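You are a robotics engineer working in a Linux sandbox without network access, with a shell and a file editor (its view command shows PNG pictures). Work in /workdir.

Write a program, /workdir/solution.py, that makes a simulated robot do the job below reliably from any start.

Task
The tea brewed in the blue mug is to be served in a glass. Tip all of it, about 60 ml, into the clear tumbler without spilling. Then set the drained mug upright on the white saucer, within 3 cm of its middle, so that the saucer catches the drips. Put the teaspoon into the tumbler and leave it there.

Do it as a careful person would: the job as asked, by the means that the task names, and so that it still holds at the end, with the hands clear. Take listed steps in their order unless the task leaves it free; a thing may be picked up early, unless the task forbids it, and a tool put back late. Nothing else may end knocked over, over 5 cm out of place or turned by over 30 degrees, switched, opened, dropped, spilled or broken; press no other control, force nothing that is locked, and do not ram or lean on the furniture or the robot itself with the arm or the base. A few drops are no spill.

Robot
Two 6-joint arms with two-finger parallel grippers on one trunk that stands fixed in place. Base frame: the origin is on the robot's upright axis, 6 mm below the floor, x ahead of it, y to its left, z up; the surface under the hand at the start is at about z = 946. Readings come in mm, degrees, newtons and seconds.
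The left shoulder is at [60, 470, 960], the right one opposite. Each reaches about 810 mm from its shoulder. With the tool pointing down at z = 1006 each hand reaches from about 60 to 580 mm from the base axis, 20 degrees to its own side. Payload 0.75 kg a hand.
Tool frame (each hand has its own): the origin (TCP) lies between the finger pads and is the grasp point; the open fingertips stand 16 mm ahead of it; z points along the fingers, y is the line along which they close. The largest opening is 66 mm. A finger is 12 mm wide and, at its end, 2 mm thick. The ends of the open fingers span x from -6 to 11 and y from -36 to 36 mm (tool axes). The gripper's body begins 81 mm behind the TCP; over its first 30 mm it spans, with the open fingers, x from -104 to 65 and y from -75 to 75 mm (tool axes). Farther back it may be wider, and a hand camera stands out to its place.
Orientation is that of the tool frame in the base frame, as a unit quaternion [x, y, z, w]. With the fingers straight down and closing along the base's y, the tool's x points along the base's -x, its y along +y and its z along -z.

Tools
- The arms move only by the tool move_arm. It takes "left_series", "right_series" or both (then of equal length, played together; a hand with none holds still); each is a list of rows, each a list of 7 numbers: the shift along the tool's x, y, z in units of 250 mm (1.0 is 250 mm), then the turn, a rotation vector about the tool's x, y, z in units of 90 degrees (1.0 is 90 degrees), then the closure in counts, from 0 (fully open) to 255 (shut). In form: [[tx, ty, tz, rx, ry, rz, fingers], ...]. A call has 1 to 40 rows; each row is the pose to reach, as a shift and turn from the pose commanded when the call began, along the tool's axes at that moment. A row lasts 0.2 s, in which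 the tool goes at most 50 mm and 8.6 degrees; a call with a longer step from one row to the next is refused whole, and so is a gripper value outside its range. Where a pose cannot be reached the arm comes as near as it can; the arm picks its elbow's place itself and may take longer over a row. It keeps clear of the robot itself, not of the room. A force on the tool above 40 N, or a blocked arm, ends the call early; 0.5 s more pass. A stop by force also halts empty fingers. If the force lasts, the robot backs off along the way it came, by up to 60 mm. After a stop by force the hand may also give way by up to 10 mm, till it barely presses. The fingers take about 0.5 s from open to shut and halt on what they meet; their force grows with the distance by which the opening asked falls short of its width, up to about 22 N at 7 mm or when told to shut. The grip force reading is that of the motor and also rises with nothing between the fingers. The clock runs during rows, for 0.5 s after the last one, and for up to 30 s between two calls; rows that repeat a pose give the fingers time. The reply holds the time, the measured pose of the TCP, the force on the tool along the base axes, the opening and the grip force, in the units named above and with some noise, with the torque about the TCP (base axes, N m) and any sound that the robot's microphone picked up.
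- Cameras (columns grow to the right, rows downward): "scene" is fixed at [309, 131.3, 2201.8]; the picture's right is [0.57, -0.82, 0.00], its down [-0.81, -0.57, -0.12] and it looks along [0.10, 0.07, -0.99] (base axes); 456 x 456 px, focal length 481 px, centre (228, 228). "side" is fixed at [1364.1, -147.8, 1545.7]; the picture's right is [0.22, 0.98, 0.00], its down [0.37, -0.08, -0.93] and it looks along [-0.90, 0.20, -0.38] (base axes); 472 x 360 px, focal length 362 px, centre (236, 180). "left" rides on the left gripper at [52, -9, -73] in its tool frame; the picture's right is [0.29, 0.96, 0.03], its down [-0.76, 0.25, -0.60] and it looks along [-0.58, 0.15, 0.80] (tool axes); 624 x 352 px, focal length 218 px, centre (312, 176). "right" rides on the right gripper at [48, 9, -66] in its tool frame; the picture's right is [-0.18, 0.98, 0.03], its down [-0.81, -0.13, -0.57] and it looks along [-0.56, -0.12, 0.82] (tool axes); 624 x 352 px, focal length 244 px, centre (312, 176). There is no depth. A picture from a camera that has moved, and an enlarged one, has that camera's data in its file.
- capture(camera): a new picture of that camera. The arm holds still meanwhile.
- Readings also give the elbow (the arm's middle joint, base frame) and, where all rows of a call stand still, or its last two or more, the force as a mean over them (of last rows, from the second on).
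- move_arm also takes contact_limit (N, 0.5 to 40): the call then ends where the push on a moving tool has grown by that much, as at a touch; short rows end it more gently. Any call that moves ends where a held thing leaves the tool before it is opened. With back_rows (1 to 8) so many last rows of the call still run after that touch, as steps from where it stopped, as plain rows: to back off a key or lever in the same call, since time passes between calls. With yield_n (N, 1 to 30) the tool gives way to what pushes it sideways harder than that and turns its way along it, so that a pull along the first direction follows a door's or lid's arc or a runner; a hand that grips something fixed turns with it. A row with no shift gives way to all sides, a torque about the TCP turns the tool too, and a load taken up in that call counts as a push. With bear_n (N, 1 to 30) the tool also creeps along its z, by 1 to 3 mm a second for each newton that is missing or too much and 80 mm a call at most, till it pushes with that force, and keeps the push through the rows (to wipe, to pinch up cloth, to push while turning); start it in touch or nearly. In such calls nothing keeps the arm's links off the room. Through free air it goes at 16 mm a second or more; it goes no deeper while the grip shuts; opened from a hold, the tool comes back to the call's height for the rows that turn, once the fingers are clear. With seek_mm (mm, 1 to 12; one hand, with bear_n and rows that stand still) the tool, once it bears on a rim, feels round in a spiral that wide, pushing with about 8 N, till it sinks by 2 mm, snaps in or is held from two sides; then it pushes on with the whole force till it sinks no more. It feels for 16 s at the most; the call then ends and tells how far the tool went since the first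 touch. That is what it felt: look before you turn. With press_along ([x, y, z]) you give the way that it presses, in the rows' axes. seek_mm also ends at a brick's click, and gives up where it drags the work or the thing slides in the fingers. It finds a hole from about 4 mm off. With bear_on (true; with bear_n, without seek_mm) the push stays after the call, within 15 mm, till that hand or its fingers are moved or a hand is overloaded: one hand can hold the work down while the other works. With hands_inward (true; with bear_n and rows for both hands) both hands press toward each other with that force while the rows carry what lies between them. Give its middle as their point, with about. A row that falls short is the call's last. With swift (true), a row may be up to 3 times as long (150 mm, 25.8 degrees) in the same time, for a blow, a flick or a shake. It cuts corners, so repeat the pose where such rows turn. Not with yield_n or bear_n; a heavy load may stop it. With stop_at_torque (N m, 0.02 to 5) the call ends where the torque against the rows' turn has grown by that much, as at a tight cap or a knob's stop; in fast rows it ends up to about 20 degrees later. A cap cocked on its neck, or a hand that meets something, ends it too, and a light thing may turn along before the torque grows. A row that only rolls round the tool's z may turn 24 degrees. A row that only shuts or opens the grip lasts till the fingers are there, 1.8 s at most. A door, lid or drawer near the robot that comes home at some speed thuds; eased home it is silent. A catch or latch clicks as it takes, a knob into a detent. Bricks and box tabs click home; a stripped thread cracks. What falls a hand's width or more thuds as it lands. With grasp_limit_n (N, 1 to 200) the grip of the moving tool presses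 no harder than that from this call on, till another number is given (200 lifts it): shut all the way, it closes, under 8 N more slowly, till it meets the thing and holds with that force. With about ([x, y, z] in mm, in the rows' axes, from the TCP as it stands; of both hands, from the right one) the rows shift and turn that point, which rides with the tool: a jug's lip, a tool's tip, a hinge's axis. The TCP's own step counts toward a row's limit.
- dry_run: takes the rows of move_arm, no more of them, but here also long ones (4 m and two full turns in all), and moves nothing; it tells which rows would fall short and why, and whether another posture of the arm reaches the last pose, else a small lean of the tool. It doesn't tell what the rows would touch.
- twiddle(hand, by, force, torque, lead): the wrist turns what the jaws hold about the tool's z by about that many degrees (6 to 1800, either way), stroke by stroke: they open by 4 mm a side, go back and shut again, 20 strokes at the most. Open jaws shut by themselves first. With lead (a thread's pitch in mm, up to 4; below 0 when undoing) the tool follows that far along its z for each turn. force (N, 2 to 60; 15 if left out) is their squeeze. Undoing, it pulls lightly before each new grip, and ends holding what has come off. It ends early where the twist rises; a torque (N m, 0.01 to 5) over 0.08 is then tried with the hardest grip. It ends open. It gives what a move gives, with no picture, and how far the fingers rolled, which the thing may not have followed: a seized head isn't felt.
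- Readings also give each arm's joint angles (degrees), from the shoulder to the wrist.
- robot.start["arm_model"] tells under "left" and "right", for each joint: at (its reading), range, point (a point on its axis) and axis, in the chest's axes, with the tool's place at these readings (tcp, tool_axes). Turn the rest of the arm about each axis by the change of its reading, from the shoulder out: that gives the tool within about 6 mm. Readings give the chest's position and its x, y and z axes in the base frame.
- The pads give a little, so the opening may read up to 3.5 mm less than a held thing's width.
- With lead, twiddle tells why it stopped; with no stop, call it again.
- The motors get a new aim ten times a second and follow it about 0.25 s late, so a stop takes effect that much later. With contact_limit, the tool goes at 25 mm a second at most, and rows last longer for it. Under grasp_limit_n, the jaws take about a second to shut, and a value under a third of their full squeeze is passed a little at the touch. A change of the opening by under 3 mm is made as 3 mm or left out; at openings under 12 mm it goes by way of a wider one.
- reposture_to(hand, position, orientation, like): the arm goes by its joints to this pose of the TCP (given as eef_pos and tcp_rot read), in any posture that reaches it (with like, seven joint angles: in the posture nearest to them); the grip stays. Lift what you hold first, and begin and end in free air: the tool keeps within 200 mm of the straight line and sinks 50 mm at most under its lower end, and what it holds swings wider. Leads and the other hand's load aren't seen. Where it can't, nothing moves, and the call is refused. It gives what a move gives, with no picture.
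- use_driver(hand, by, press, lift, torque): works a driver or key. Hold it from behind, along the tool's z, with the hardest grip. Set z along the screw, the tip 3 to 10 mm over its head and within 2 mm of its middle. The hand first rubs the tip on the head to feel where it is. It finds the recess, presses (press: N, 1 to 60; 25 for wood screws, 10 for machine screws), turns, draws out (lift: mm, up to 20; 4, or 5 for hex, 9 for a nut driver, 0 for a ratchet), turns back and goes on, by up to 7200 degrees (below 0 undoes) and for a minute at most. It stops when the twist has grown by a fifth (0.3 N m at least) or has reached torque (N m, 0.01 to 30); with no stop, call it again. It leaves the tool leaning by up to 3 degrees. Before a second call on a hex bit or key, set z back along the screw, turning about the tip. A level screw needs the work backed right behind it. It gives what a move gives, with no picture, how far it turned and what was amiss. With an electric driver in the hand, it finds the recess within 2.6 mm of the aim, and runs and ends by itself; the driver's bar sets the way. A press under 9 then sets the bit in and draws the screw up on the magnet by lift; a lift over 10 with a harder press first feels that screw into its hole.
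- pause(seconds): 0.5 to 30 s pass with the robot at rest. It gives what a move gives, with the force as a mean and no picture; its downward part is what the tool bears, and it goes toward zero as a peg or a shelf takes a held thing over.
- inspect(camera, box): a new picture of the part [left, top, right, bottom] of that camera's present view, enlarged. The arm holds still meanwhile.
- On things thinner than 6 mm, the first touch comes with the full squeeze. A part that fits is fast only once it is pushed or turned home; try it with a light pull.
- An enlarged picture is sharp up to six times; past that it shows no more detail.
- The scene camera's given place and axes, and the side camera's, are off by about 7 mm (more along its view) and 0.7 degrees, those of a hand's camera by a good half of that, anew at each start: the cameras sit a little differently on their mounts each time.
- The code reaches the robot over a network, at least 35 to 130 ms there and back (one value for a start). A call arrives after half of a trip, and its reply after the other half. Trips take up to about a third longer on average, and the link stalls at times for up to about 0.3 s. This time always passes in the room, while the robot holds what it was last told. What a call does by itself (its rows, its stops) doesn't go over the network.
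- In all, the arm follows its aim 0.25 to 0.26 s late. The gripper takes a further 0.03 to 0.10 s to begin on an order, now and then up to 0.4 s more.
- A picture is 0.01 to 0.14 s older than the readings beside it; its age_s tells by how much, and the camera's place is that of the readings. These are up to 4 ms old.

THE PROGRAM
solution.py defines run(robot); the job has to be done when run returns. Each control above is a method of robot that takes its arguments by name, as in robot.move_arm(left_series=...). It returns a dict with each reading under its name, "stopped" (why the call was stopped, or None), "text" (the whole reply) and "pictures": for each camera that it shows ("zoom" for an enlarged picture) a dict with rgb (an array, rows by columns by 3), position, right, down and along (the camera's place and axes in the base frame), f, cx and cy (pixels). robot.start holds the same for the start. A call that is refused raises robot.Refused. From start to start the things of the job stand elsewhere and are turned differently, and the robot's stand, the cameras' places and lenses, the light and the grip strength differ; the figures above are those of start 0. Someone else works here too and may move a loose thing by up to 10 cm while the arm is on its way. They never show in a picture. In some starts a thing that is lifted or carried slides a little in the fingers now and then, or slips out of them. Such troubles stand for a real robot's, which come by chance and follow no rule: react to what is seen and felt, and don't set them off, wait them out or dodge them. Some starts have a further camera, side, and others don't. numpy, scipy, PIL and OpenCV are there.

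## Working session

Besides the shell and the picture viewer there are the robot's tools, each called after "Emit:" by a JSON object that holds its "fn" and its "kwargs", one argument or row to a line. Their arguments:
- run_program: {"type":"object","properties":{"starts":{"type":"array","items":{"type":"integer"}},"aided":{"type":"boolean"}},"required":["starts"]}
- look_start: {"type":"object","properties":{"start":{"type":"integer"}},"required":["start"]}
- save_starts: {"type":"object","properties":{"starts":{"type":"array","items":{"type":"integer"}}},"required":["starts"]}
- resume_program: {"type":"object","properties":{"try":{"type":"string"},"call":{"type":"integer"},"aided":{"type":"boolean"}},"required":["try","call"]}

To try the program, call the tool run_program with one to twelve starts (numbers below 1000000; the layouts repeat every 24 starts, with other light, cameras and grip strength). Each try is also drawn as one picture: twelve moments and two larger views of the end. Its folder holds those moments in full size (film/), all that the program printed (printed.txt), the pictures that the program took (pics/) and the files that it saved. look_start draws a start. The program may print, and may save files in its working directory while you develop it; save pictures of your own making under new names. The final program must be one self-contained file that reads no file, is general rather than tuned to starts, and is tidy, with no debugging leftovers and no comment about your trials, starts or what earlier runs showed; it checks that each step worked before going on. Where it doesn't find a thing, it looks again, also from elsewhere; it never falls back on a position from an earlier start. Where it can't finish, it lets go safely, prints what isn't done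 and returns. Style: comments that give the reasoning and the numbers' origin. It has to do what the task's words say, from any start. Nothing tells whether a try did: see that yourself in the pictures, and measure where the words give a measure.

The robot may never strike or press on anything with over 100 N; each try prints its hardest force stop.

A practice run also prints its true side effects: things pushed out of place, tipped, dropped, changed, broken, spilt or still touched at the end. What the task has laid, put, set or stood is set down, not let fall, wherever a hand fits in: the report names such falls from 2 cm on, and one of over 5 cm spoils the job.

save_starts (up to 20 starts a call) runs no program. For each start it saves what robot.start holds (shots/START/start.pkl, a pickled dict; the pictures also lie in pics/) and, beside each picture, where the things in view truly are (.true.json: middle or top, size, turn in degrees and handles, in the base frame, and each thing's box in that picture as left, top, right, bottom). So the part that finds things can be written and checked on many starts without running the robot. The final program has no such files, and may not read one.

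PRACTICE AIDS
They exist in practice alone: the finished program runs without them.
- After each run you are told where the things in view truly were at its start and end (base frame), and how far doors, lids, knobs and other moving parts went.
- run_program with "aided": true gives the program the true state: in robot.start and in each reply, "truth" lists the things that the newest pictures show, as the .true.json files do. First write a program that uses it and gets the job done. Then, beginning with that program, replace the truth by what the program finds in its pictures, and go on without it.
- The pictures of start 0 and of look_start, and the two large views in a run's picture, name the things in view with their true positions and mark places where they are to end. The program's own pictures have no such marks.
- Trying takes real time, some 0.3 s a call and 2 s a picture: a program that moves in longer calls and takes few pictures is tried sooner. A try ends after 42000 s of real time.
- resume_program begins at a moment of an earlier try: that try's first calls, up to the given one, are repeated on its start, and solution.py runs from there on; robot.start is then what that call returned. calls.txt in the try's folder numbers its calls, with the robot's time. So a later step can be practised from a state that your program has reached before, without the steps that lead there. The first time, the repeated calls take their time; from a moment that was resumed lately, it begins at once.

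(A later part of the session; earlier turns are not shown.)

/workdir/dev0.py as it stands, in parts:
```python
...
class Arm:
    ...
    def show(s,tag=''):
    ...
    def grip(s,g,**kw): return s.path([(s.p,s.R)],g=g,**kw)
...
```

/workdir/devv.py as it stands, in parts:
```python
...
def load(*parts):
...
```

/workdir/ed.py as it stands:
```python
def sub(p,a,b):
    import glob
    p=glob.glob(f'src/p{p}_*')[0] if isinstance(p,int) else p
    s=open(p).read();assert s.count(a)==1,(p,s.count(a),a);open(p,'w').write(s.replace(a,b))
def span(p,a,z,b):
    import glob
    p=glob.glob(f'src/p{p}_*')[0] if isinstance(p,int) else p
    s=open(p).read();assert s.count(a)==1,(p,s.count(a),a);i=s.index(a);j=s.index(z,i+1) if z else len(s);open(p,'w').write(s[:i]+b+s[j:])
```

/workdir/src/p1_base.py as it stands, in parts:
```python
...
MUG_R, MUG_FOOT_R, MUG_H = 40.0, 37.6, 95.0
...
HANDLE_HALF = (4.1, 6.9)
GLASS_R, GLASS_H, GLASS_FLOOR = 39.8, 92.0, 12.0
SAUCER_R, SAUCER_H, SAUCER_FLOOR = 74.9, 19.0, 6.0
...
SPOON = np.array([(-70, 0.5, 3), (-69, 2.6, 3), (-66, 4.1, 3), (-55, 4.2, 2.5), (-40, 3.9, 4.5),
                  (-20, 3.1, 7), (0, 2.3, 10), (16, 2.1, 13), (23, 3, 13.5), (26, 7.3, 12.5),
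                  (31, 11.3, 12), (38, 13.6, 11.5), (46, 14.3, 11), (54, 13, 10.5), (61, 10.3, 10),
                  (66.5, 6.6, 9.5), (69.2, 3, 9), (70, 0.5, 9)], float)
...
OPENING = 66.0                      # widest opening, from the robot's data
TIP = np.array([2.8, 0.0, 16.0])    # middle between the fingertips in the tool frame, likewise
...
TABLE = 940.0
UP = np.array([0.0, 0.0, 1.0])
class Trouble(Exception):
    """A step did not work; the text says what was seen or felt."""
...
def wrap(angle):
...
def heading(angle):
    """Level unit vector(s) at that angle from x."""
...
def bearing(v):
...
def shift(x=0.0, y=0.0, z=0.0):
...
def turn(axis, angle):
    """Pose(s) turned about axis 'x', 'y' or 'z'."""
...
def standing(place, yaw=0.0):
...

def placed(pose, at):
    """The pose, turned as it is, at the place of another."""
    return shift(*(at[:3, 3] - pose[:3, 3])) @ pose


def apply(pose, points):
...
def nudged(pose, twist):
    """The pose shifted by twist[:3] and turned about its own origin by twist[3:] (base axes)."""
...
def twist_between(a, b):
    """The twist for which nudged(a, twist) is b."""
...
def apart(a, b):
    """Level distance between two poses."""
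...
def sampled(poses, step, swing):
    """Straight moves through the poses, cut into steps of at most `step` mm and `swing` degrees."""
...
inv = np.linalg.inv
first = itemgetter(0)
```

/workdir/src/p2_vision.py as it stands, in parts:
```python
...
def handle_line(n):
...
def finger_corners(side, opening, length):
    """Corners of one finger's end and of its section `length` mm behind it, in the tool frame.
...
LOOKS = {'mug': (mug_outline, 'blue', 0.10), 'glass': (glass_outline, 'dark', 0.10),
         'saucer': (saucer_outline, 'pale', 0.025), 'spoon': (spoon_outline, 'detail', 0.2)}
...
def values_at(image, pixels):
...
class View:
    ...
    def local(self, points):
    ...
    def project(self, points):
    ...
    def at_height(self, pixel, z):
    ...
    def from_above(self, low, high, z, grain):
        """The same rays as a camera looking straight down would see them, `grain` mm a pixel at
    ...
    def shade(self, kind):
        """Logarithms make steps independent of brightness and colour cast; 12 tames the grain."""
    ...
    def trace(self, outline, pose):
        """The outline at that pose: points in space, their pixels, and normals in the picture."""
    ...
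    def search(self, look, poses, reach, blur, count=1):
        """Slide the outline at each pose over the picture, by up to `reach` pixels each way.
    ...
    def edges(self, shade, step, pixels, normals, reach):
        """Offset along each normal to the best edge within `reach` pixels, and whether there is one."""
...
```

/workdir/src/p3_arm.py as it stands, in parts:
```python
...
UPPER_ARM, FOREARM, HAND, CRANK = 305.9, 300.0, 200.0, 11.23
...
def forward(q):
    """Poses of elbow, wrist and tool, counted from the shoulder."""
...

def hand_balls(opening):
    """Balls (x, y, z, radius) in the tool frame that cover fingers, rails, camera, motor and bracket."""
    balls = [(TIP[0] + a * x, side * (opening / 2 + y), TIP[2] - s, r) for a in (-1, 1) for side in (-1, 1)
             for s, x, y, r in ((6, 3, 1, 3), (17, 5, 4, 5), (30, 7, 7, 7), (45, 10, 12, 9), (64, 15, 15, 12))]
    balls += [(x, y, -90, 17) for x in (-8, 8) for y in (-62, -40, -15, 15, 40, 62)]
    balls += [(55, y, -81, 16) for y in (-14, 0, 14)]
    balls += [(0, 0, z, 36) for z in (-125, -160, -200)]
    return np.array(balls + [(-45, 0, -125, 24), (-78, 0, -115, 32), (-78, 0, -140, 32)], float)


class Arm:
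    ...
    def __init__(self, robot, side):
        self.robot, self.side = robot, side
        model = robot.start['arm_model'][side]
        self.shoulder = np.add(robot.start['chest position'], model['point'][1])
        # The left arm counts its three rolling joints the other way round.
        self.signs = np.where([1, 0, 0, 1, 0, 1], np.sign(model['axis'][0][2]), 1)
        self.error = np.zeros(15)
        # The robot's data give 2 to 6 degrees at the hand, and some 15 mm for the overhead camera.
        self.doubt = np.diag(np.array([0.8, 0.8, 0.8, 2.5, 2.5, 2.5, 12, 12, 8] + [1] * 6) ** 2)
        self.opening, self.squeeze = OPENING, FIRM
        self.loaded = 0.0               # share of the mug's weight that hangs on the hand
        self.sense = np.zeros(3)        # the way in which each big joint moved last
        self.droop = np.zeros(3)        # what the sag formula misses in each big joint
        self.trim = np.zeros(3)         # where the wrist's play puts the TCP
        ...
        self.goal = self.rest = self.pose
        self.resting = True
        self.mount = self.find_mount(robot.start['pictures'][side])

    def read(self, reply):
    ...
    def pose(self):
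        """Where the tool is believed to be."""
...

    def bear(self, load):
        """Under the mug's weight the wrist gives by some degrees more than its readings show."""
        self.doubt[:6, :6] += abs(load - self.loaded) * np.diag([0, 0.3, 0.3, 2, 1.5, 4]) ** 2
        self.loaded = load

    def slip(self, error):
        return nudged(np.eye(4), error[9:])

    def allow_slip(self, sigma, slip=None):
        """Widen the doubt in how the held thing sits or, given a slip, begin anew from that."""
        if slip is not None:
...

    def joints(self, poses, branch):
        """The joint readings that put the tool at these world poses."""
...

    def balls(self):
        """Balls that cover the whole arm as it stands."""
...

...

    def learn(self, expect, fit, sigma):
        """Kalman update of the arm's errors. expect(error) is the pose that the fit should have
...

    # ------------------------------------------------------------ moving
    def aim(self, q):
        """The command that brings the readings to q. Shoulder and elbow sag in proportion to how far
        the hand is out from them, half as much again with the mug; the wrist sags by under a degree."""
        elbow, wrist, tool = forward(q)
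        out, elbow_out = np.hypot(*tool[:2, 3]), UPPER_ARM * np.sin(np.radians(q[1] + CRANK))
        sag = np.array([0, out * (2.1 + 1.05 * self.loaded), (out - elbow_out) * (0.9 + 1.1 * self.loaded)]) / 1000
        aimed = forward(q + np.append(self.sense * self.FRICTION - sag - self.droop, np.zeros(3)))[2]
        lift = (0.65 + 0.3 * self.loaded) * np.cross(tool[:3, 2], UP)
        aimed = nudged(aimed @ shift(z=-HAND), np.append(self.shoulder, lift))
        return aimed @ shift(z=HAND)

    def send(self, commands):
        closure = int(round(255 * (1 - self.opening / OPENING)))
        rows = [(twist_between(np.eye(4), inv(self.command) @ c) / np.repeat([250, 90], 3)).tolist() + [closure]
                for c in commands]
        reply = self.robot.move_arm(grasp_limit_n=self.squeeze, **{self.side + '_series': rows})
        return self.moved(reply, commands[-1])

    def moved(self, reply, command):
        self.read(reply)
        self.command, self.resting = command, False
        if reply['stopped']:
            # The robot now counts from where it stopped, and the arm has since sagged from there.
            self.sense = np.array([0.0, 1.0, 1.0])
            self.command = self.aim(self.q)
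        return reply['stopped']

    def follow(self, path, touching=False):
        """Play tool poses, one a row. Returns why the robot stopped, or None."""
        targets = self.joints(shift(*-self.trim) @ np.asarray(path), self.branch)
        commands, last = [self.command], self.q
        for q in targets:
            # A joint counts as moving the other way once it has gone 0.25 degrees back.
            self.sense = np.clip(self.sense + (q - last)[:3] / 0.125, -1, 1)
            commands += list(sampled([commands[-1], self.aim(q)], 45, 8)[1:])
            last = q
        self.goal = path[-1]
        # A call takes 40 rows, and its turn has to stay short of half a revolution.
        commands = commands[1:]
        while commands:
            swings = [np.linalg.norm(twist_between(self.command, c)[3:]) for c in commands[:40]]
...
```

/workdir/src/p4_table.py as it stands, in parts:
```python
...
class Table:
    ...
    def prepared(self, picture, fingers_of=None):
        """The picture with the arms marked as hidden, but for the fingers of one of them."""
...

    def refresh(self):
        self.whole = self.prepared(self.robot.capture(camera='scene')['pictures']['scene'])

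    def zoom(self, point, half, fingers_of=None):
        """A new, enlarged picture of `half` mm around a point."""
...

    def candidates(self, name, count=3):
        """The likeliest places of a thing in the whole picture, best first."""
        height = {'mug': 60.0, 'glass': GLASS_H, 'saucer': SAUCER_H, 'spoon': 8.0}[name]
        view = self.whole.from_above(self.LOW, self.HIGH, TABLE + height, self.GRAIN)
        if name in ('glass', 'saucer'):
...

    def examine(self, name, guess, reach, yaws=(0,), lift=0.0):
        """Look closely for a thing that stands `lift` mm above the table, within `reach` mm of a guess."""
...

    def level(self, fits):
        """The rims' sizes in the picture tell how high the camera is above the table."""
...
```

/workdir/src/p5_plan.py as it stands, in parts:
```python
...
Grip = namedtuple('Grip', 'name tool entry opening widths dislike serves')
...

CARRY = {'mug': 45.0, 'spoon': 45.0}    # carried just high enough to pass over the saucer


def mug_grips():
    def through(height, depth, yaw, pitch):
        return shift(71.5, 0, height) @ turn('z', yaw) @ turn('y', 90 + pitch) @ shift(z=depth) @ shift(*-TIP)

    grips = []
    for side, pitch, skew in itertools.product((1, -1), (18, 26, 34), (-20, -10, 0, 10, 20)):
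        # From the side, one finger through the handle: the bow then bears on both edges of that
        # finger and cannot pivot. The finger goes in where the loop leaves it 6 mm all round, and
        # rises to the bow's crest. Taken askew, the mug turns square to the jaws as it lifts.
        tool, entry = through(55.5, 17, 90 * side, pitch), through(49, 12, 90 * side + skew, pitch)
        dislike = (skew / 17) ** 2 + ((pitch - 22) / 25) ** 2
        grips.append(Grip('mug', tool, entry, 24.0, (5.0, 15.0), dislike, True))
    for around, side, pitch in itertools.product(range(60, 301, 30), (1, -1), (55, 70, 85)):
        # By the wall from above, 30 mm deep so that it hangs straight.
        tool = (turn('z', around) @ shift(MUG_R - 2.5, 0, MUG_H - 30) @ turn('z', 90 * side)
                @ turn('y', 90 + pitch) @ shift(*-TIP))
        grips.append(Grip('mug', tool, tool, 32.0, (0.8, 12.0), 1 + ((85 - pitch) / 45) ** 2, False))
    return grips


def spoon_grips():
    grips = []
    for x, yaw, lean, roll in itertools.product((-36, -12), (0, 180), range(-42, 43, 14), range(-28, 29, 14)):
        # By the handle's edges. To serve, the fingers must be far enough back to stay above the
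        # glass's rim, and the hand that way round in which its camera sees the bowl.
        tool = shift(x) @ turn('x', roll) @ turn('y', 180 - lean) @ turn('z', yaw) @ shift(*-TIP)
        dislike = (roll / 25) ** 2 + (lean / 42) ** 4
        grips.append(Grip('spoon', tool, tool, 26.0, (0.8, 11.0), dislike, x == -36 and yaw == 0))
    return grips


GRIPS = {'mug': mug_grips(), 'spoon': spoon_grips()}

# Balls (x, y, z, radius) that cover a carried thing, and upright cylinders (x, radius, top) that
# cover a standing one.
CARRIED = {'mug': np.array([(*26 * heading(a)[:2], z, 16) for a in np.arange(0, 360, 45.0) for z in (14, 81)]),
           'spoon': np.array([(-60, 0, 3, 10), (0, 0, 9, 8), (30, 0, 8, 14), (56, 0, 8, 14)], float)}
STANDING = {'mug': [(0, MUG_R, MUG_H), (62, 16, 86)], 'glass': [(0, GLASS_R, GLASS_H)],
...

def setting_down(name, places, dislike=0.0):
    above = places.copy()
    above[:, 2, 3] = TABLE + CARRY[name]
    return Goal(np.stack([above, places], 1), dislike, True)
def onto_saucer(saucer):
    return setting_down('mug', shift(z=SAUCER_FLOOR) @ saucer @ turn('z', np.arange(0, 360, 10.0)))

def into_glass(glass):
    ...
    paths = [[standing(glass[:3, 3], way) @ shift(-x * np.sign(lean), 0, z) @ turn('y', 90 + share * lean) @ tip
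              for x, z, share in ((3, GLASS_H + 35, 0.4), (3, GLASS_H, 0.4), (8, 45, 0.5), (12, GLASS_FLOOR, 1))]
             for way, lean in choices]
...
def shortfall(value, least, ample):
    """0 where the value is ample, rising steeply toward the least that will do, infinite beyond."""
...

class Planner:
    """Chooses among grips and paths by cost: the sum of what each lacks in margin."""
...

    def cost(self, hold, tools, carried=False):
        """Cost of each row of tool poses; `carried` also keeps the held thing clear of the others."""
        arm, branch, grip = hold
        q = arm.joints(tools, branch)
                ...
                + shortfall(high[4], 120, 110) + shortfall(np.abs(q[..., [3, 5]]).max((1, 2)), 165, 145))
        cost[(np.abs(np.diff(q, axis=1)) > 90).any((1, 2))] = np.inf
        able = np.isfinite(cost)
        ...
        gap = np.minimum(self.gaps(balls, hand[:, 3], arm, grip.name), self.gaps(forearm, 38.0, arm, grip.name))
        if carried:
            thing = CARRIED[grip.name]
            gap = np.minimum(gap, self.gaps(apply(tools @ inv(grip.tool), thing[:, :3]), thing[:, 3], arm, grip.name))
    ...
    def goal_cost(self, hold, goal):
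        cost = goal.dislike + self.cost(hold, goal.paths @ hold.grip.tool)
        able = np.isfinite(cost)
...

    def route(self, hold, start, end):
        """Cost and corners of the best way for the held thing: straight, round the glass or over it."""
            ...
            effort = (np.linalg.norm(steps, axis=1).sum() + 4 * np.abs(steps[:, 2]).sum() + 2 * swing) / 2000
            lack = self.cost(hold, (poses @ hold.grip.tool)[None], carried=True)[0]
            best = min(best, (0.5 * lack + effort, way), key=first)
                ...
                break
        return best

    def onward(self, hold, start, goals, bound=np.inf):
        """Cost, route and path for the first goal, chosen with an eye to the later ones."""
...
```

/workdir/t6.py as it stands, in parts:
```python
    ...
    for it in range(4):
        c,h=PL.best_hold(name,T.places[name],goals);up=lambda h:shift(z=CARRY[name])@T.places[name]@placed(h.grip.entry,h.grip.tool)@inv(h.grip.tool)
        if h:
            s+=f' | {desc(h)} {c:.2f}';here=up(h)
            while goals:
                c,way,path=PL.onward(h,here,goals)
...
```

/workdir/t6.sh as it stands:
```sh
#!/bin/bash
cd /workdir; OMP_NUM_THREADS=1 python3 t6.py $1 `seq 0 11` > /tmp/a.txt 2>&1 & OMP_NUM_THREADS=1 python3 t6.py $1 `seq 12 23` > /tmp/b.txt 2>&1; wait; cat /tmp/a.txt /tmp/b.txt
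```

```bash
cd /workdir && cp -r src src_bak1 && python3 - <<'E'
from ed import *
# ---------------- p1
sub(1,"def placed(pose, at):",'''def upright(pose):
    return standing(pose[:3, 3], bearing(pose[:3, 0] - np.cross(UP, pose[:3, 1])))


def placed(pose, at):''')
sub(1,"GLASS_R, GLASS_H, GLASS_FLOOR = 39.8, 92.0, 12.0","GLASS_R, GLASS_H, GLASS_FLOOR = 39.8, 92.0, 6.0")
# ---------------- p3
sub(3,"def hand_balls(opening):",'''def sag(q, load):
    """Degrees by which shoulder and elbow give way: each link's weight times its lever, with the
    factors taken from the readings. load is the share of the mug's weight that hangs on the hand."""
    lean, pitch, roll, bend = np.radians([q[..., 1] + CRANK, q[..., 1] + q[..., 2], q[..., 3], q[..., 4]])
    elbow = UPPER_ARM * np.sin(lean)
    wrist = elbow + FOREARM * np.sin(pitch)
    tool = wrist + HAND * (np.cos(bend) * np.sin(pitch) + np.sin(bend) * np.cos(roll) * np.cos(pitch))
    return np.array([1.42 * elbow + 1.63 * wrist + (0.85 + 1.25 * load) * tool,
                     (0.9 + 1.1 * load) * (tool - elbow)]) / 1000


def hand_balls(opening):''')
sub(3,"""        self.loaded = 0.0               # share of the mug's weight that hangs on the hand
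""","""        self.load = 0.0
        self.strength = 2.73            # the sag at which the shoulder's motor can no longer raise the arm
""")
sub(3,"""        self.resting = True
""","")
span(3,"    def bear(self, load):","    def slip(self",'''    def bear(self, load):
        """Under the mug's weight the wrist gives by some degrees more than its readings show."""
        self.doubt[:6, :6] += abs(load - self.load) * np.diag([0, 0.3, 0.3, 2, 1.5, 4]) ** 2
        self.load, self.droop = load, np.zeros(3)

''')
span(3,"    def allow_slip(self","    def joints(self",'''    def allow_slip(self, sigma, anew=False):
        """Widen the doubt in how the held thing sits."""
        if anew:
            self.error[9:], self.doubt[9:], self.doubt[:, 9:] = 0.0, 0.0, 0.0
        self.doubt[9:, 9:] += np.diag(np.square(sigma))

''')
sub(3,"    def balls(self):",'''    def pose_at(self, q):
        return shift(*(self.shoulder + self.error[6:9])) @ forward(q + self.error[:6])[2]

    def balls(self):''')
span(3,"    def learn(self","    # ------------------------------------------------------------ moving",'''    def learn(self, expect, fit, view, sigma):
        """Kalman update of the arm's errors. expect(error) is the pose that the fit should have given.
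        sigma is the doubt in it that has nothing to do with the arm; its distance from the camera
        comes from its size in the picture and is good to 1 % only."""
        now = expect(self.error)
        slope = np.stack([twist_between(now, expect(self.error + 0.01 * e)) / 0.01 for e in np.eye(15)], 1)
        depth = np.append(0.01 * (fit.pose - view.pose)[:3, 3], np.zeros(3))
        noise = np.diag(np.square(sigma)) + np.outer(depth, depth)
        weight = fit.information @ inv(np.eye(6) + noise @ fit.information)
        self.doubt = inv(inv(self.doubt) + slope.T @ weight @ slope)
        self.error = self.error + self.doubt @ slope.T @ weight @ twist_between(now, fit.pose)

''')
span(3,"    def aim(self, q):","",'''    def aim(self, q):
        """The command that brings the readings to q. The wrist sags too, by under a degree."""
        ahead = self.sense * self.FRICTION - np.append(0, sag(q, self.load)) - self.droop
        aimed = forward(q + np.append(ahead, np.zeros(3)))[2]
        lift = (0.65 + 0.3 * self.load) * np.cross(aimed[:3, 2], UP)
        return nudged(aimed @ shift(z=-HAND), np.append(self.shoulder, lift)) @ shift(z=HAND)

    def send(self, commands):
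        """Returns why the robot stopped, or None."""
        closure = int(round(255 * (1 - self.opening / OPENING)))
        rows = [(twist_between(np.eye(4), inv(self.command) @ c) / np.repeat([250, 90], 3)).tolist() + [closure]
                for c in commands]
        reply = self.robot.move_arm(grasp_limit_n=self.squeeze, **{self.side + '_series': rows})
        self.read(reply)
        self.command = commands[-1]
        if reply['stopped']:
            # Rows now count from a pose that the reply doesn't give. Naming one sets that right.
            self.sense, self.command = np.zeros(3), self.reading
            self.reposture(self.q)
        return reply['stopped']

    def reposture(self, q):
        """Go by the joints. Returns whether the arm got there."""
        target = self.aim(q)
        try:
            reply = self.robot.reposture_to(
                hand=self.side, position=target[:3, 3].tolist(), like=np.insert(q * self.signs, 2, 0.0).tolist(),
                orientation=Rotation.from_matrix(target[:3, :3]).as_quat().tolist())
        except self.robot.Refused:
            return False
        self.read(reply)
        self.command = self.reading if reply['stopped'] else target
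        return not reply['stopped']

    def follow(self, path, touching=False):
        """Play tool poses, one a row. Returns why the robot stopped, or None."""
        commands, last = [self.command], self.q
        for q in self.joints(shift(*-self.trim) @ path, self.branch):
            # A joint counts as moving the other way once it has gone 0.25 degrees back.
            self.sense = np.clip(self.sense + (q - last)[:3] / 0.125, -1, 1)
            # The less strength the shoulder has to spare, the fewer degrees it can rise in a row.
            rise = max(2.4 * (self.strength + 0.15 - sag(q, self.load)[0]), 0.5)
            for between in np.linspace(q - wrap(q - last), q, int(max(last[1] - q[1], 0) / rise) + 2)[1:]:
                commands += list(sampled([commands[-1], self.aim(between)], 45, 8)[1:])
            last = q
        # A call takes 40 rows, and its turn has to stay short of half a revolution.
        commands = commands[1:]
        while commands:
            swings = [np.linalg.norm(twist_between(self.command, c)[3:]) for c in commands[:40]]
            n = next((k for k, swing in enumerate(swings) if swing > 160), len(swings))
            stopped = self.send(commands[:n])
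            if stopped:
                return stopped
            commands = commands[n:]
        if not touching:
            self.droop += 0.5 * np.clip((self.q - last)[:3], -0.8, 0.8) * (np.abs(self.sense) == 1)
            play = HAND * (self.reading[:3, 2] - forward(np.append(self.q[:3], last[3:]))[2][:3, 2])
            self.trim += 0.7 * (np.clip(play, -5, 5) - self.trim)
        return None

    def go(self, poses, speed=100.0, spin=25.0, touching=False):
        """Move straight through the poses at that many mm and degrees a second."""
        ahead = list(poses)
        # Friction alone can read as 40 N when the arm is stretched, so a first stop is followed by
        # a slower try. A real obstacle stops that one too.
        for pace in (1.0, 0.4):
            path = sampled([self.pose] + ahead, 0.2 * speed * pace, 0.2 * spin * pace)[1:]
            stopped = self.follow(path, touching)
            if not stopped:
                return
            if 'force' not in stopped:
                break
            here = self.pose
            ahead = list(path[np.argmin([np.linalg.norm(twist_between(here, p) * np.repeat([1, 3], 3))
                                         for p in path]):])
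        raise Trouble(f'the {self.side} arm {stopped}')

    def settle(self, pose, within, speed=50.0):
        """Go to a pose in free air, and again while the readings are more than `within` mm off."""
        for _ in range(3):
            self.go([pose], speed)
            if np.linalg.norm(twist_between(self.pose, pose)[:3]) < within:
                return

    def touch_down(self, start):
        """Lower the tool from a pose till it, or what it holds, rests on something. The force
        reading drowns in friction, but the soft joints then stay behind, at about 0.5 N a mm."""
        for depth in range(4, 49, 4):
            self.go([shift(z=-depth) @ start], 12.0, touching=True)
            if self.pose[2, 3] - start[2, 3] + depth > 5.0:
                return
        raise Trouble(f'the {self.side} hand met nothing on its way down')

    def relax(self):
        """Stay in place without pressing on anything."""
        self.sense = np.zeros(3)
        self.send([self.aim(self.q)])

    def wait(self, seconds):
        self.read(self.robot.pause(seconds=seconds))

    def set_opening(self, opening):
        self.opening = opening
        # A stop halts the fingers as well.
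        if self.send([self.command] * 3):
            self.send([self.command] * 3)

    def swing_to(self, pose, branch):
        """Go by the joints, high above the table: only so can the wrist change to its other side."""
        q = self.joints(pose, branch)
        for share in (0.3, 0.5, 0.7, 1.0):
            self.sense = np.sign(q - self.q)[:3]
            self.droop, self.trim = np.zeros(3), np.zeros(3)
            if self.reposture(q):
                break
            # The robot may find a way from nearer by, so go part of it with the wrist on its present side.
            nearer = self.q + share * (q - self.q)
            nearer[4] = self.branch * max(self.branch * nearer[4], 11)
            steps = np.linspace(self.q, nearer, int(np.abs(nearer - self.q).max() / 4) + 2)[1:]
            self.go([self.pose_at(step) for step in steps], 200.0, 35.0)
        if self.branch != branch:
            raise Trouble(f'the {self.side} wrist did not turn over')


''')
# ---------------- p4
sub(4,"""    def candidates(self, name, count=3):
        \"\"\"The likeliest places of a thing in the whole picture, best first.\"\"\"""","""    def candidates(self, name, view, count=3):
        \"\"\"The likeliest places of a thing in a picture of the table, best first.\"\"\"""")
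sub(4,"view = self.whole.from_above(self.LOW, self.HIGH, TABLE + height, self.GRAIN)","view = view.from_above(self.LOW, self.HIGH, TABLE + height, self.GRAIN)")
span(4,"    def refresh(self):","    def zoom(",'''    def capture(self, camera):
        return self.prepared(self.robot.capture(camera=camera)['pictures'][camera])

''')
span(4,"    def examine(self","    def level(self",'''    def examine(self, name, guess, reach, yaws=(0,)):
        """Look closely for a thing at the height of a guess and within `reach` mm of it."""
        look = LOOKS[name]
        middle = self.whole.trace(look[0], guess)[0].mean(0)
        view = self.zoom(middle, 85 + reach)
        scale = view.f / view.local(middle)[2]
        start = view.search(look, [guess @ turn('z', yaw) for yaw in yaws], reach * scale, 2.0)[0][1]
        start[:3, 3] = view.at_height(view.project(start[:3, 3]), guess[2, 3])
        # A free height takes up a size that is a few percent off, and tells the camera's own height.
        fit = view.fit(look, start, [10, 10, 25, 0.01, 0.01, 10 if name in ('mug', 'spoon') else 0.01])
        seen = view.trace(look[0], fit.pose)[0].mean(0)
        fit.above = fit.pose[2, 3] - guess[2, 3]
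        fit.pose[:3, 3] += view.at_height(view.project(seen), seen[2] - fit.above) - seen
        fit.view = view
        return fit

    @staticmethod
    def toward_handle(view, mug):
        """The mug's pose, turned so that its handle covers the blue that shows beside its body."""
        blue = view.shade('blue')
        blue = np.clip(blue - np.median(blue) - 0.15, -0.1, 0.3) * (view.hidden == 0)
        rims = [(MUG_R + 3) * heading(np.arange(0, 360, 10.0)) + z * UP for z in (0, MUG_H)]
        cv2.fillConvexPoly(blue, cv2.convexHull(view.project(apply(mug, np.vstack(rims))).astype(np.int32)), 0)
        poses = mug @ turn('z', np.arange(360.0))
        covered = values_at(cv2.GaussianBlur(blue, (0, 0), 4), view.project(apply(poses, handle_line(30))))
        return poses[np.argmax(covered.sum(1))]

    def find(self, name, views):
        """Search the pictures for a thing and note its place. Returns the fit, or None."""
        yaws = (-4, -2, 0, 2, 4, 176, 178, 180, 182, 184) if name == 'spoon' else (0,)
        for guess in (guess for view in views for guess in self.candidates(name, view)):
            fit = self.examine(name, guess, 80 if name == 'mug' else 30, yaws)
            if name == 'mug':
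                on_saucer = 'saucer' in self.places and apart(fit.pose, self.places['saucer']) < SAUCER_R
                guess = shift(z=SAUCER_FLOOR * on_saucer) @ self.toward_handle(fit.view, fit.pose)
                fit = self.examine(name, guess, 8, range(-5, 6))
            if fit.in_view >= 0.6 and fit.support >= 0.6 and abs(fit.above) < 70:
                self.places[name] = fit.pose
                return fit
        return None

    def confirm(self, name):
        """Make sure that nobody has moved a thing, as far as the arms leave it in view."""
        place = self.places[name]
        fit = self.examine(name, place, 4)
        if fit.in_view > 0.4 and (fit.support < 0.35 or apart(fit.pose, place) > 7):
            raise Trouble(f'the {name} is no longer where it was')

''')
# ---------------- p5
span(5,"def mug_grips():","GRIPS = {",'''def mug_grips():
    def through(radius, height, depth, yaw, pitch):
        return shift(radius, 0, height) @ turn('z', yaw) @ turn('y', 90 + pitch) @ shift(*(depth * UP - TIP))

    grips = []
    for side, pitch, skew in itertools.product((90, -90), (18, 26, 34), (-20, -10, 0, 10, 20)):
        # From the side, one finger through the handle: the bow then bears on both edges of that
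        # finger and cannot pivot. The finger goes in where the loop leaves it 6 mm all round, and
        # rises to the bow's crest. A steeper wedge fills the loop sooner, so it goes less deep.
        # Taken askew, the mug turns square to the jaws as it lifts.
        depth = 17 - 0.2 * (pitch - 18)
        tool, entry = through(71.5, 55, depth, side, pitch), through(71.5, 49, depth - 4, side + skew, pitch)
        dislike = (skew / 17) ** 2 + ((pitch - 20) / 20) ** 2
        grips.append(Grip('mug', tool, entry, 24.0, (5.0, 16.0), dislike, True))
    for around, side, pitch in itertools.product(range(60, 301, 30), (90, -90), (50, 65, 80)):
        # By the wall from above.
        tool = turn('z', around) @ through(MUG_R - 2.5, MUG_H - 6, 24, side, pitch)
        grips.append(Grip('mug', tool, tool, 32.0, (0.8, 16.0), 1.5 + ((85 - pitch) / 45) ** 2, False))
    return grips


def spoon_grips():
    grips = []
    # By the handle's edges. Near its end the fingers will stay above the glass's rim, but there it
    # lies so low that the jaws have to be nearly level. The neck stands high enough for any slant.
    spots = [(-36, roll) for roll in (-15, 0, 15)] + [(-8, roll) for roll in range(-42, 43, 14)]
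    for (x, roll), yaw, lean, skew in itertools.product(spots, (0, 180), range(-42, 43, 14), (-25, 0, 25)):
        spot = shift(x, 0, np.interp(x, SPOON[:, 0], SPOON[:, 2]) - 1)
        slant = turn('x', roll) @ turn('y', 180 - lean) @ turn('z', yaw) @ shift(*-TIP)
        lowest = min(apply(spot @ slant, finger_corners(side, LOOSE, 1))[:, 2].min() for side in (-1, 1))
        slant = slant @ shift(z=-lowest / slant[2, 2])
        dislike = (roll / 30) ** 2 + (lean / 42) ** 4 + (skew / 30) ** 2
        grips.append(Grip('spoon', spot @ slant, spot @ turn('z', skew) @ slant, 28.0, (0.8, 11.0), dislike, x == -36))
    return grips


''')
sub(5,"CARRY = {'mug': 45.0, 'spoon': 45.0}    # carried just high enough to pass over the saucer",
"""CARRY = 45.0    # things are carried just high enough to pass over the saucer
LOOSE = 16.0    # an opening in which a handle is just free""")
import re
p='src/p5_plan.py';s=open(p).read();s=s.replace('CARRY[name]','CARRY').replace("def setting_down(name, places","def setting_down(places").replace("setting_down('mug', ","setting_down(").replace("setting_down(name, ","setting_down(").replace("(12, GLASS_FLOOR, 1)","(12, GLASS_FLOOR + 4, 1)");open(p,'w').write(s)
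span(5,"    def cost(self, hold","        arm, branch, grip = hold",'''    def cost(self, hold, tools, lifted=False, swept=False):
        """Cost of each row of tool poses. lifted: the thing's weight is on the hand. swept: the
        thing itself has to keep clear of the others too."""
''')
sub(5,"""        cost[(np.abs(np.diff""","""        cost += shortfall(sag(q, float(lifted and grip.name == 'mug'))[0].max(1), arm.strength, arm.strength - 0.2)
        cost[(np.abs(np.diff""")
sub(5,"        if carried:\n","        if swept:\n")
sub(5,"self.cost(hold, goal.paths @ hold.grip.tool)","self.cost(hold, goal.paths @ hold.grip.tool, lifted=True)")
sub(5,"self.cost(hold, (poses @ hold.grip.tool)[None], carried=True)[0]","self.cost(hold, poses[None, 1:] @ hold.grip.tool, lifted=True, swept=True)[0]")
sub(5,"    def route(self, hold",'''    def lift_off(self, hold, place):
        """Cost, last pose on the table and first pose in the air. At full stretch the shoulder cannot
        raise the mug, so from there it is first drawn nearer on the table."""
        inward = bearing(hold.arm.shoulder - place[:3, 3])
        choices = list(itertools.product((0, 15, 30, 50, 75), (0, -30, 30, -60, 60), (0, 25)))
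        parts = np.linspace(0, 1, 4)
        slides = np.array([[shift(*part * far * heading(inward + aside)) for part in parts]
                           for far, aside, _ in choices]) @ place
        lifts = np.array([[shift(*part * (CARRY * UP + slant * heading(inward + aside))) for part in parts]
                          for _, aside, slant in choices]) @ slides[:, -1:]
        far, tool = np.array(choices)[:, 0], hold.grip.tool
        cost = (np.where(far > 0, 0.2 + far / 200 + 0.3 * self.cost(hold, slides[:, 1:] @ tool, swept=True), 0)
                + 0.5 * self.cost(hold, lifts @ tool, lifted=True)
                + 0.2 * self.cost(hold, lifts[:, 2:] @ tool, swept=True))
        k = np.argmin(cost)
        return cost[k], slides[k, -1], lifts[k, -1]

    def route(self, hold''')
span(5,"            lifted = shift(z=CARRY) @ place","        return best",'''            lift, _, lifted = self.lift_off(hold, as_gripped(hold.grip, place))
            cost, way, _ = self.onward(hold, lifted, goals, best[0] - spent)
            if way and spent + lift + cost < best[0]:
                best = spent + lift + cost, hold
''')
sub(5,"class Planner:",'''def as_gripped(grip, place):
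    """The thing's pose once it has turned square to the jaws."""
    return place @ placed(grip.entry, grip.tool) @ inv(grip.tool)


class Planner:''')
s=open('t6.py').read();s=s.replace("up=lambda h:shift(z=CARRY[name])@T.places[name]@placed(h.grip.entry,h.grip.tool)@inv(h.grip.tool)","up=lambda h:PL.lift_off(h,as_gripped(h.grip,T.places[name]))[2]").replace("here=up(h)\n","here=up(h);s+=f' d{apart(here,as_gripped(h.grip,T.places[name])):.0f}'\n");open('t6.py','w').write(s)
E
cat > tt.py <<'E'
from devv import *
G=load(1,2,3,4,5);globals().update(G)
for q in ([-37,45.6,56.5,-102,-27,96],[-33,44.2,54.6,37,20,-41],[-37,42,63,-94,-27,88],[-33,40,62,46,17,-48],[32,40,66,-72,23,80]): print(sag(np.array(q),1))
print(bearing(upright(turn('z',40)@turn('x',50))[:3,0]),bearing(upright(turn('z',40)@turn('y',100))[:3,0]))
E
python3 tt.py; ./t6.sh mug; ./t6.sh spoon
```

```text
[2.77041553 0.92724009]
[2.77552649 0.9476742 ]
[2.70085402 0.92053539]
[2.69795708 0.94416082]
[2.66158313 0.91738298]
40.0 40.0
0 o1 | l+1 z=(-0.32,0.56,-0.77) X 2.54 d25 ASIDE [500. 400.] -90 0.44 | l+1 z=(0.00,0.90,-0.44) 0.53 d25 >2 0.44 >1 0.09 1.5s
1 o0 | r+1 z=(0.00,0.83,-0.56) 2.62 d0 ASIDE [340. 160.] -60 2.13 | l+1 z=(0.16,0.89,-0.44) 0.71 d0 >1 0.28 >1 0.09 1.4s
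2 o0 | r+1 z=(0.00,0.83,-0.56) 5.49 d100 >1 2.95 >2 0.22 0.5s
3 o0 | l+1 z=(0.00,0.83,-0.56) 0.93 d25 >1 0.21 >1 0.11 0.2s
4 o0 | l+1 z=(0.00,0.83,-0.56) 0.93 d0 >1 0.21 >1 0.08 0.2s
5 o0 | r+1 z=(0.00,0.90,-0.44) 0.62 d25 >1 0.49 >1 0.20 0.5s
6 o1 | r+1 z=(-0.14,0.82,-0.56) 1.59 d25 >1 0.22 >1 0.08 0.7s
7 o0 | r-1 z=(-0.14,0.82,-0.56) 3.55 d25 >2 1.20 >1 0.06 0.3s
8 o1 | r+1 z=(-0.28,0.78,-0.56) 7.74 d50 >1 0.37 >1 0.17 0.2s
9 o2 | r+1 z=(0.00,0.90,-0.44) 2.81 d25 ASIDE [380. 160.] -60 2.43 | l+1 z=(0.00,0.90,-0.44) 2.14 d0 >2 2.05 >1 1.85 2.3s
10 o1 | r+1 z=(0.00,0.90,-0.44) 0.54 d25 >1 0.21 >1 0.11 0.4s
11 o0 | l+1 z=(0.00,0.90,-0.44) 1.74 d50 >1 0.58 >1 0.22 0.6s
12 o0 | r+1 z=(0.00,0.90,-0.44) 9.27 d25 ASIDE [380.  40.] -90 9.15 | l+1 z=(0.00,0.90,-0.44) 3.50 d25 >1 3.41 ASIDE [380.  40.] -90 0.34 | r+1 z=(0.00,0.90,-0.44) 0.21 d0 >1 0.12 1.9s
13 o1 | r+1 z=(0.00,0.90,-0.44) 0.76 d25 >1 0.41 >2 0.17 0.5s
14 o2 | l+1 z=(0.00,0.90,-0.44) 0.39 d0 >1 0.30 >1 0.20 0.3s
15 o1 | l+1 z=(0.16,0.89,-0.44) 1.67 d55 >1 0.33 >1 0.20 0.4s
16 o1 | r+1 z=(0.00,0.90,-0.44) 3.90 d100 >1 2.47 >2 0.24 0.6s
17 o0 | l-1 z=(0.16,0.89,-0.44) 1.32 d55 >1 0.26 >1 0.21 0.3s
18 o0 | l+1 z=(0.16,0.89,-0.44) 2.17 d50 >1 0.30 >1 0.12 0.3s
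19 o0 | r+1 z=(0.14,0.82,-0.56) 1.18 d0 >1 0.23 >2 0.15 0.7s
20 o0 | r+1 z=(-0.14,0.82,-0.56) 8.11 d25 ASIDE [460. -40.] -120 6.75 | l+1 z=(0.00,0.90,-0.44) 3.44 d25 >1 3.29 ASIDE [420. -40.] -120 0.28 | r+1 z=(0.00,0.90,-0.44) 0.19 d0 >1 0.10 1.7s
21 o0 | r+1 z=(-0.16,0.89,-0.44) 1.48 d25 ASIDE [340. 160.] -60 0.88 | l+1 z=(0.00,0.90,-0.44) 0.44 d0 >1 0.34 >1 0.11 1.5s
22 o2 | r+1 z=(0.16,0.89,-0.44) 1.15 d25 >1 0.38 >1 0.19 0.6s
23 o0 | r+1 z=(0.16,0.89,-0.44) 0.87 d25 >1 0.31 >1 0.18 0.2s
0 o1 | l+1 z=(0.24,0.25,-0.94) 2.83 d25 >2 2.42 0.5s
1 o0 | l+1 z=(0.47,0.23,-0.85) 2.30 d25 >2 1.67 0.5s
2 o0 | l+1 z=(0.00,0.26,-0.97) 5.24 d25 >2 3.87 0.4s
3 o0 | l+1 z=(-0.11,-0.23,-0.97) 5.60 d25 >2 4.30 0.3s
4 o0 | l+1 z=(0.24,0.25,-0.94) 3.05 d25 >2 2.37 0.8s
5 o0 | l+1 z=(-0.24,0.23,-0.94) X 3.32 d25 ASIDE [500. 320.] -90 3.08 | l+1 z=(0.47,0.00,-0.88) 2.09 d0 >2 1.89 4.1s
6 o1 | r+1 z=(0.00,0.00,-1.00) 3.20 d0 >2 3.05 0.5s
7 o0 | l+1 z=(-0.11,-0.23,-0.97) 5.66 d25 >2 4.31 0.3s
8 o1 | l+1 z=(0.00,0.00,-1.00) 3.54 d25 >2 3.05 0.5s
9 o2 | l+1 z=(0.00,0.00,-1.00) 3.39 d25 >2 3.06 0.3s
10 o1 | l+1 z=(-0.67,-0.18,-0.72) X 4.67 d25 ASIDE [420.  40.] 60 3.03 | r+1 z=(0.47,0.00,-0.88) 2.06 d0 >2 1.86 2.6s
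11 o0 | l+1 z=(0.24,0.25,-0.94) 3.54 d0 >3 3.28 0.5s
12 o0 | l+1 z=(0.00,-0.26,-0.97) 4.28 d25 >2 4.03 0.3s
13 o1 | l+1 z=(-0.25,0.57,-0.78) X 8.61 d25 ASIDE [380.  80.] 90 6.60 | r+1 z=(0.47,0.00,-0.88) 4.13 d25 >2 3.89 2.1s
14 o2 | l+1 z=(0.47,0.00,-0.88) 2.03 d0 >2 1.83 0.7s
15 o1 | l+1 z=(0.24,-0.25,-0.94) 2.66 d0 >2 2.35 0.5s
16 o1 | l+1 z=(0.00,-0.26,-0.97) 5.13 d25 >2 4.54 0.3s
17 o0 | l+1 z=(0.47,0.00,-0.88) 1.99 d0 >2 1.79 0.9s
18 o0 | l+1 z=(0.33,-0.41,-0.85) 3.07 d0 >2 1.93 0.3s
19 o0 | r+1 z=(0.69,-0.11,-0.72) 6.10 d25 >3 4.16 0.3s
20 o0 | l+1 z=(0.00,0.00,-1.00) 3.30 d25 >2 3.14 0.5s
21 o0 | l+1 z=(0.24,-0.25,-0.94) 2.64 d0 >2 2.38 0.4s
22 o2 | l+1 z=(0.47,0.23,-0.85) 4.71 d25 >2 4.18 0.4s
23 o0 | l+1 z=(0.24,-0.25,-0.94) 7.02 d0 ASIDE [420.  40.] 30 6.76 | r+1 z=(0.47,0.00,-0.88) 4.05 d25 >3 3.81 2.1s
```

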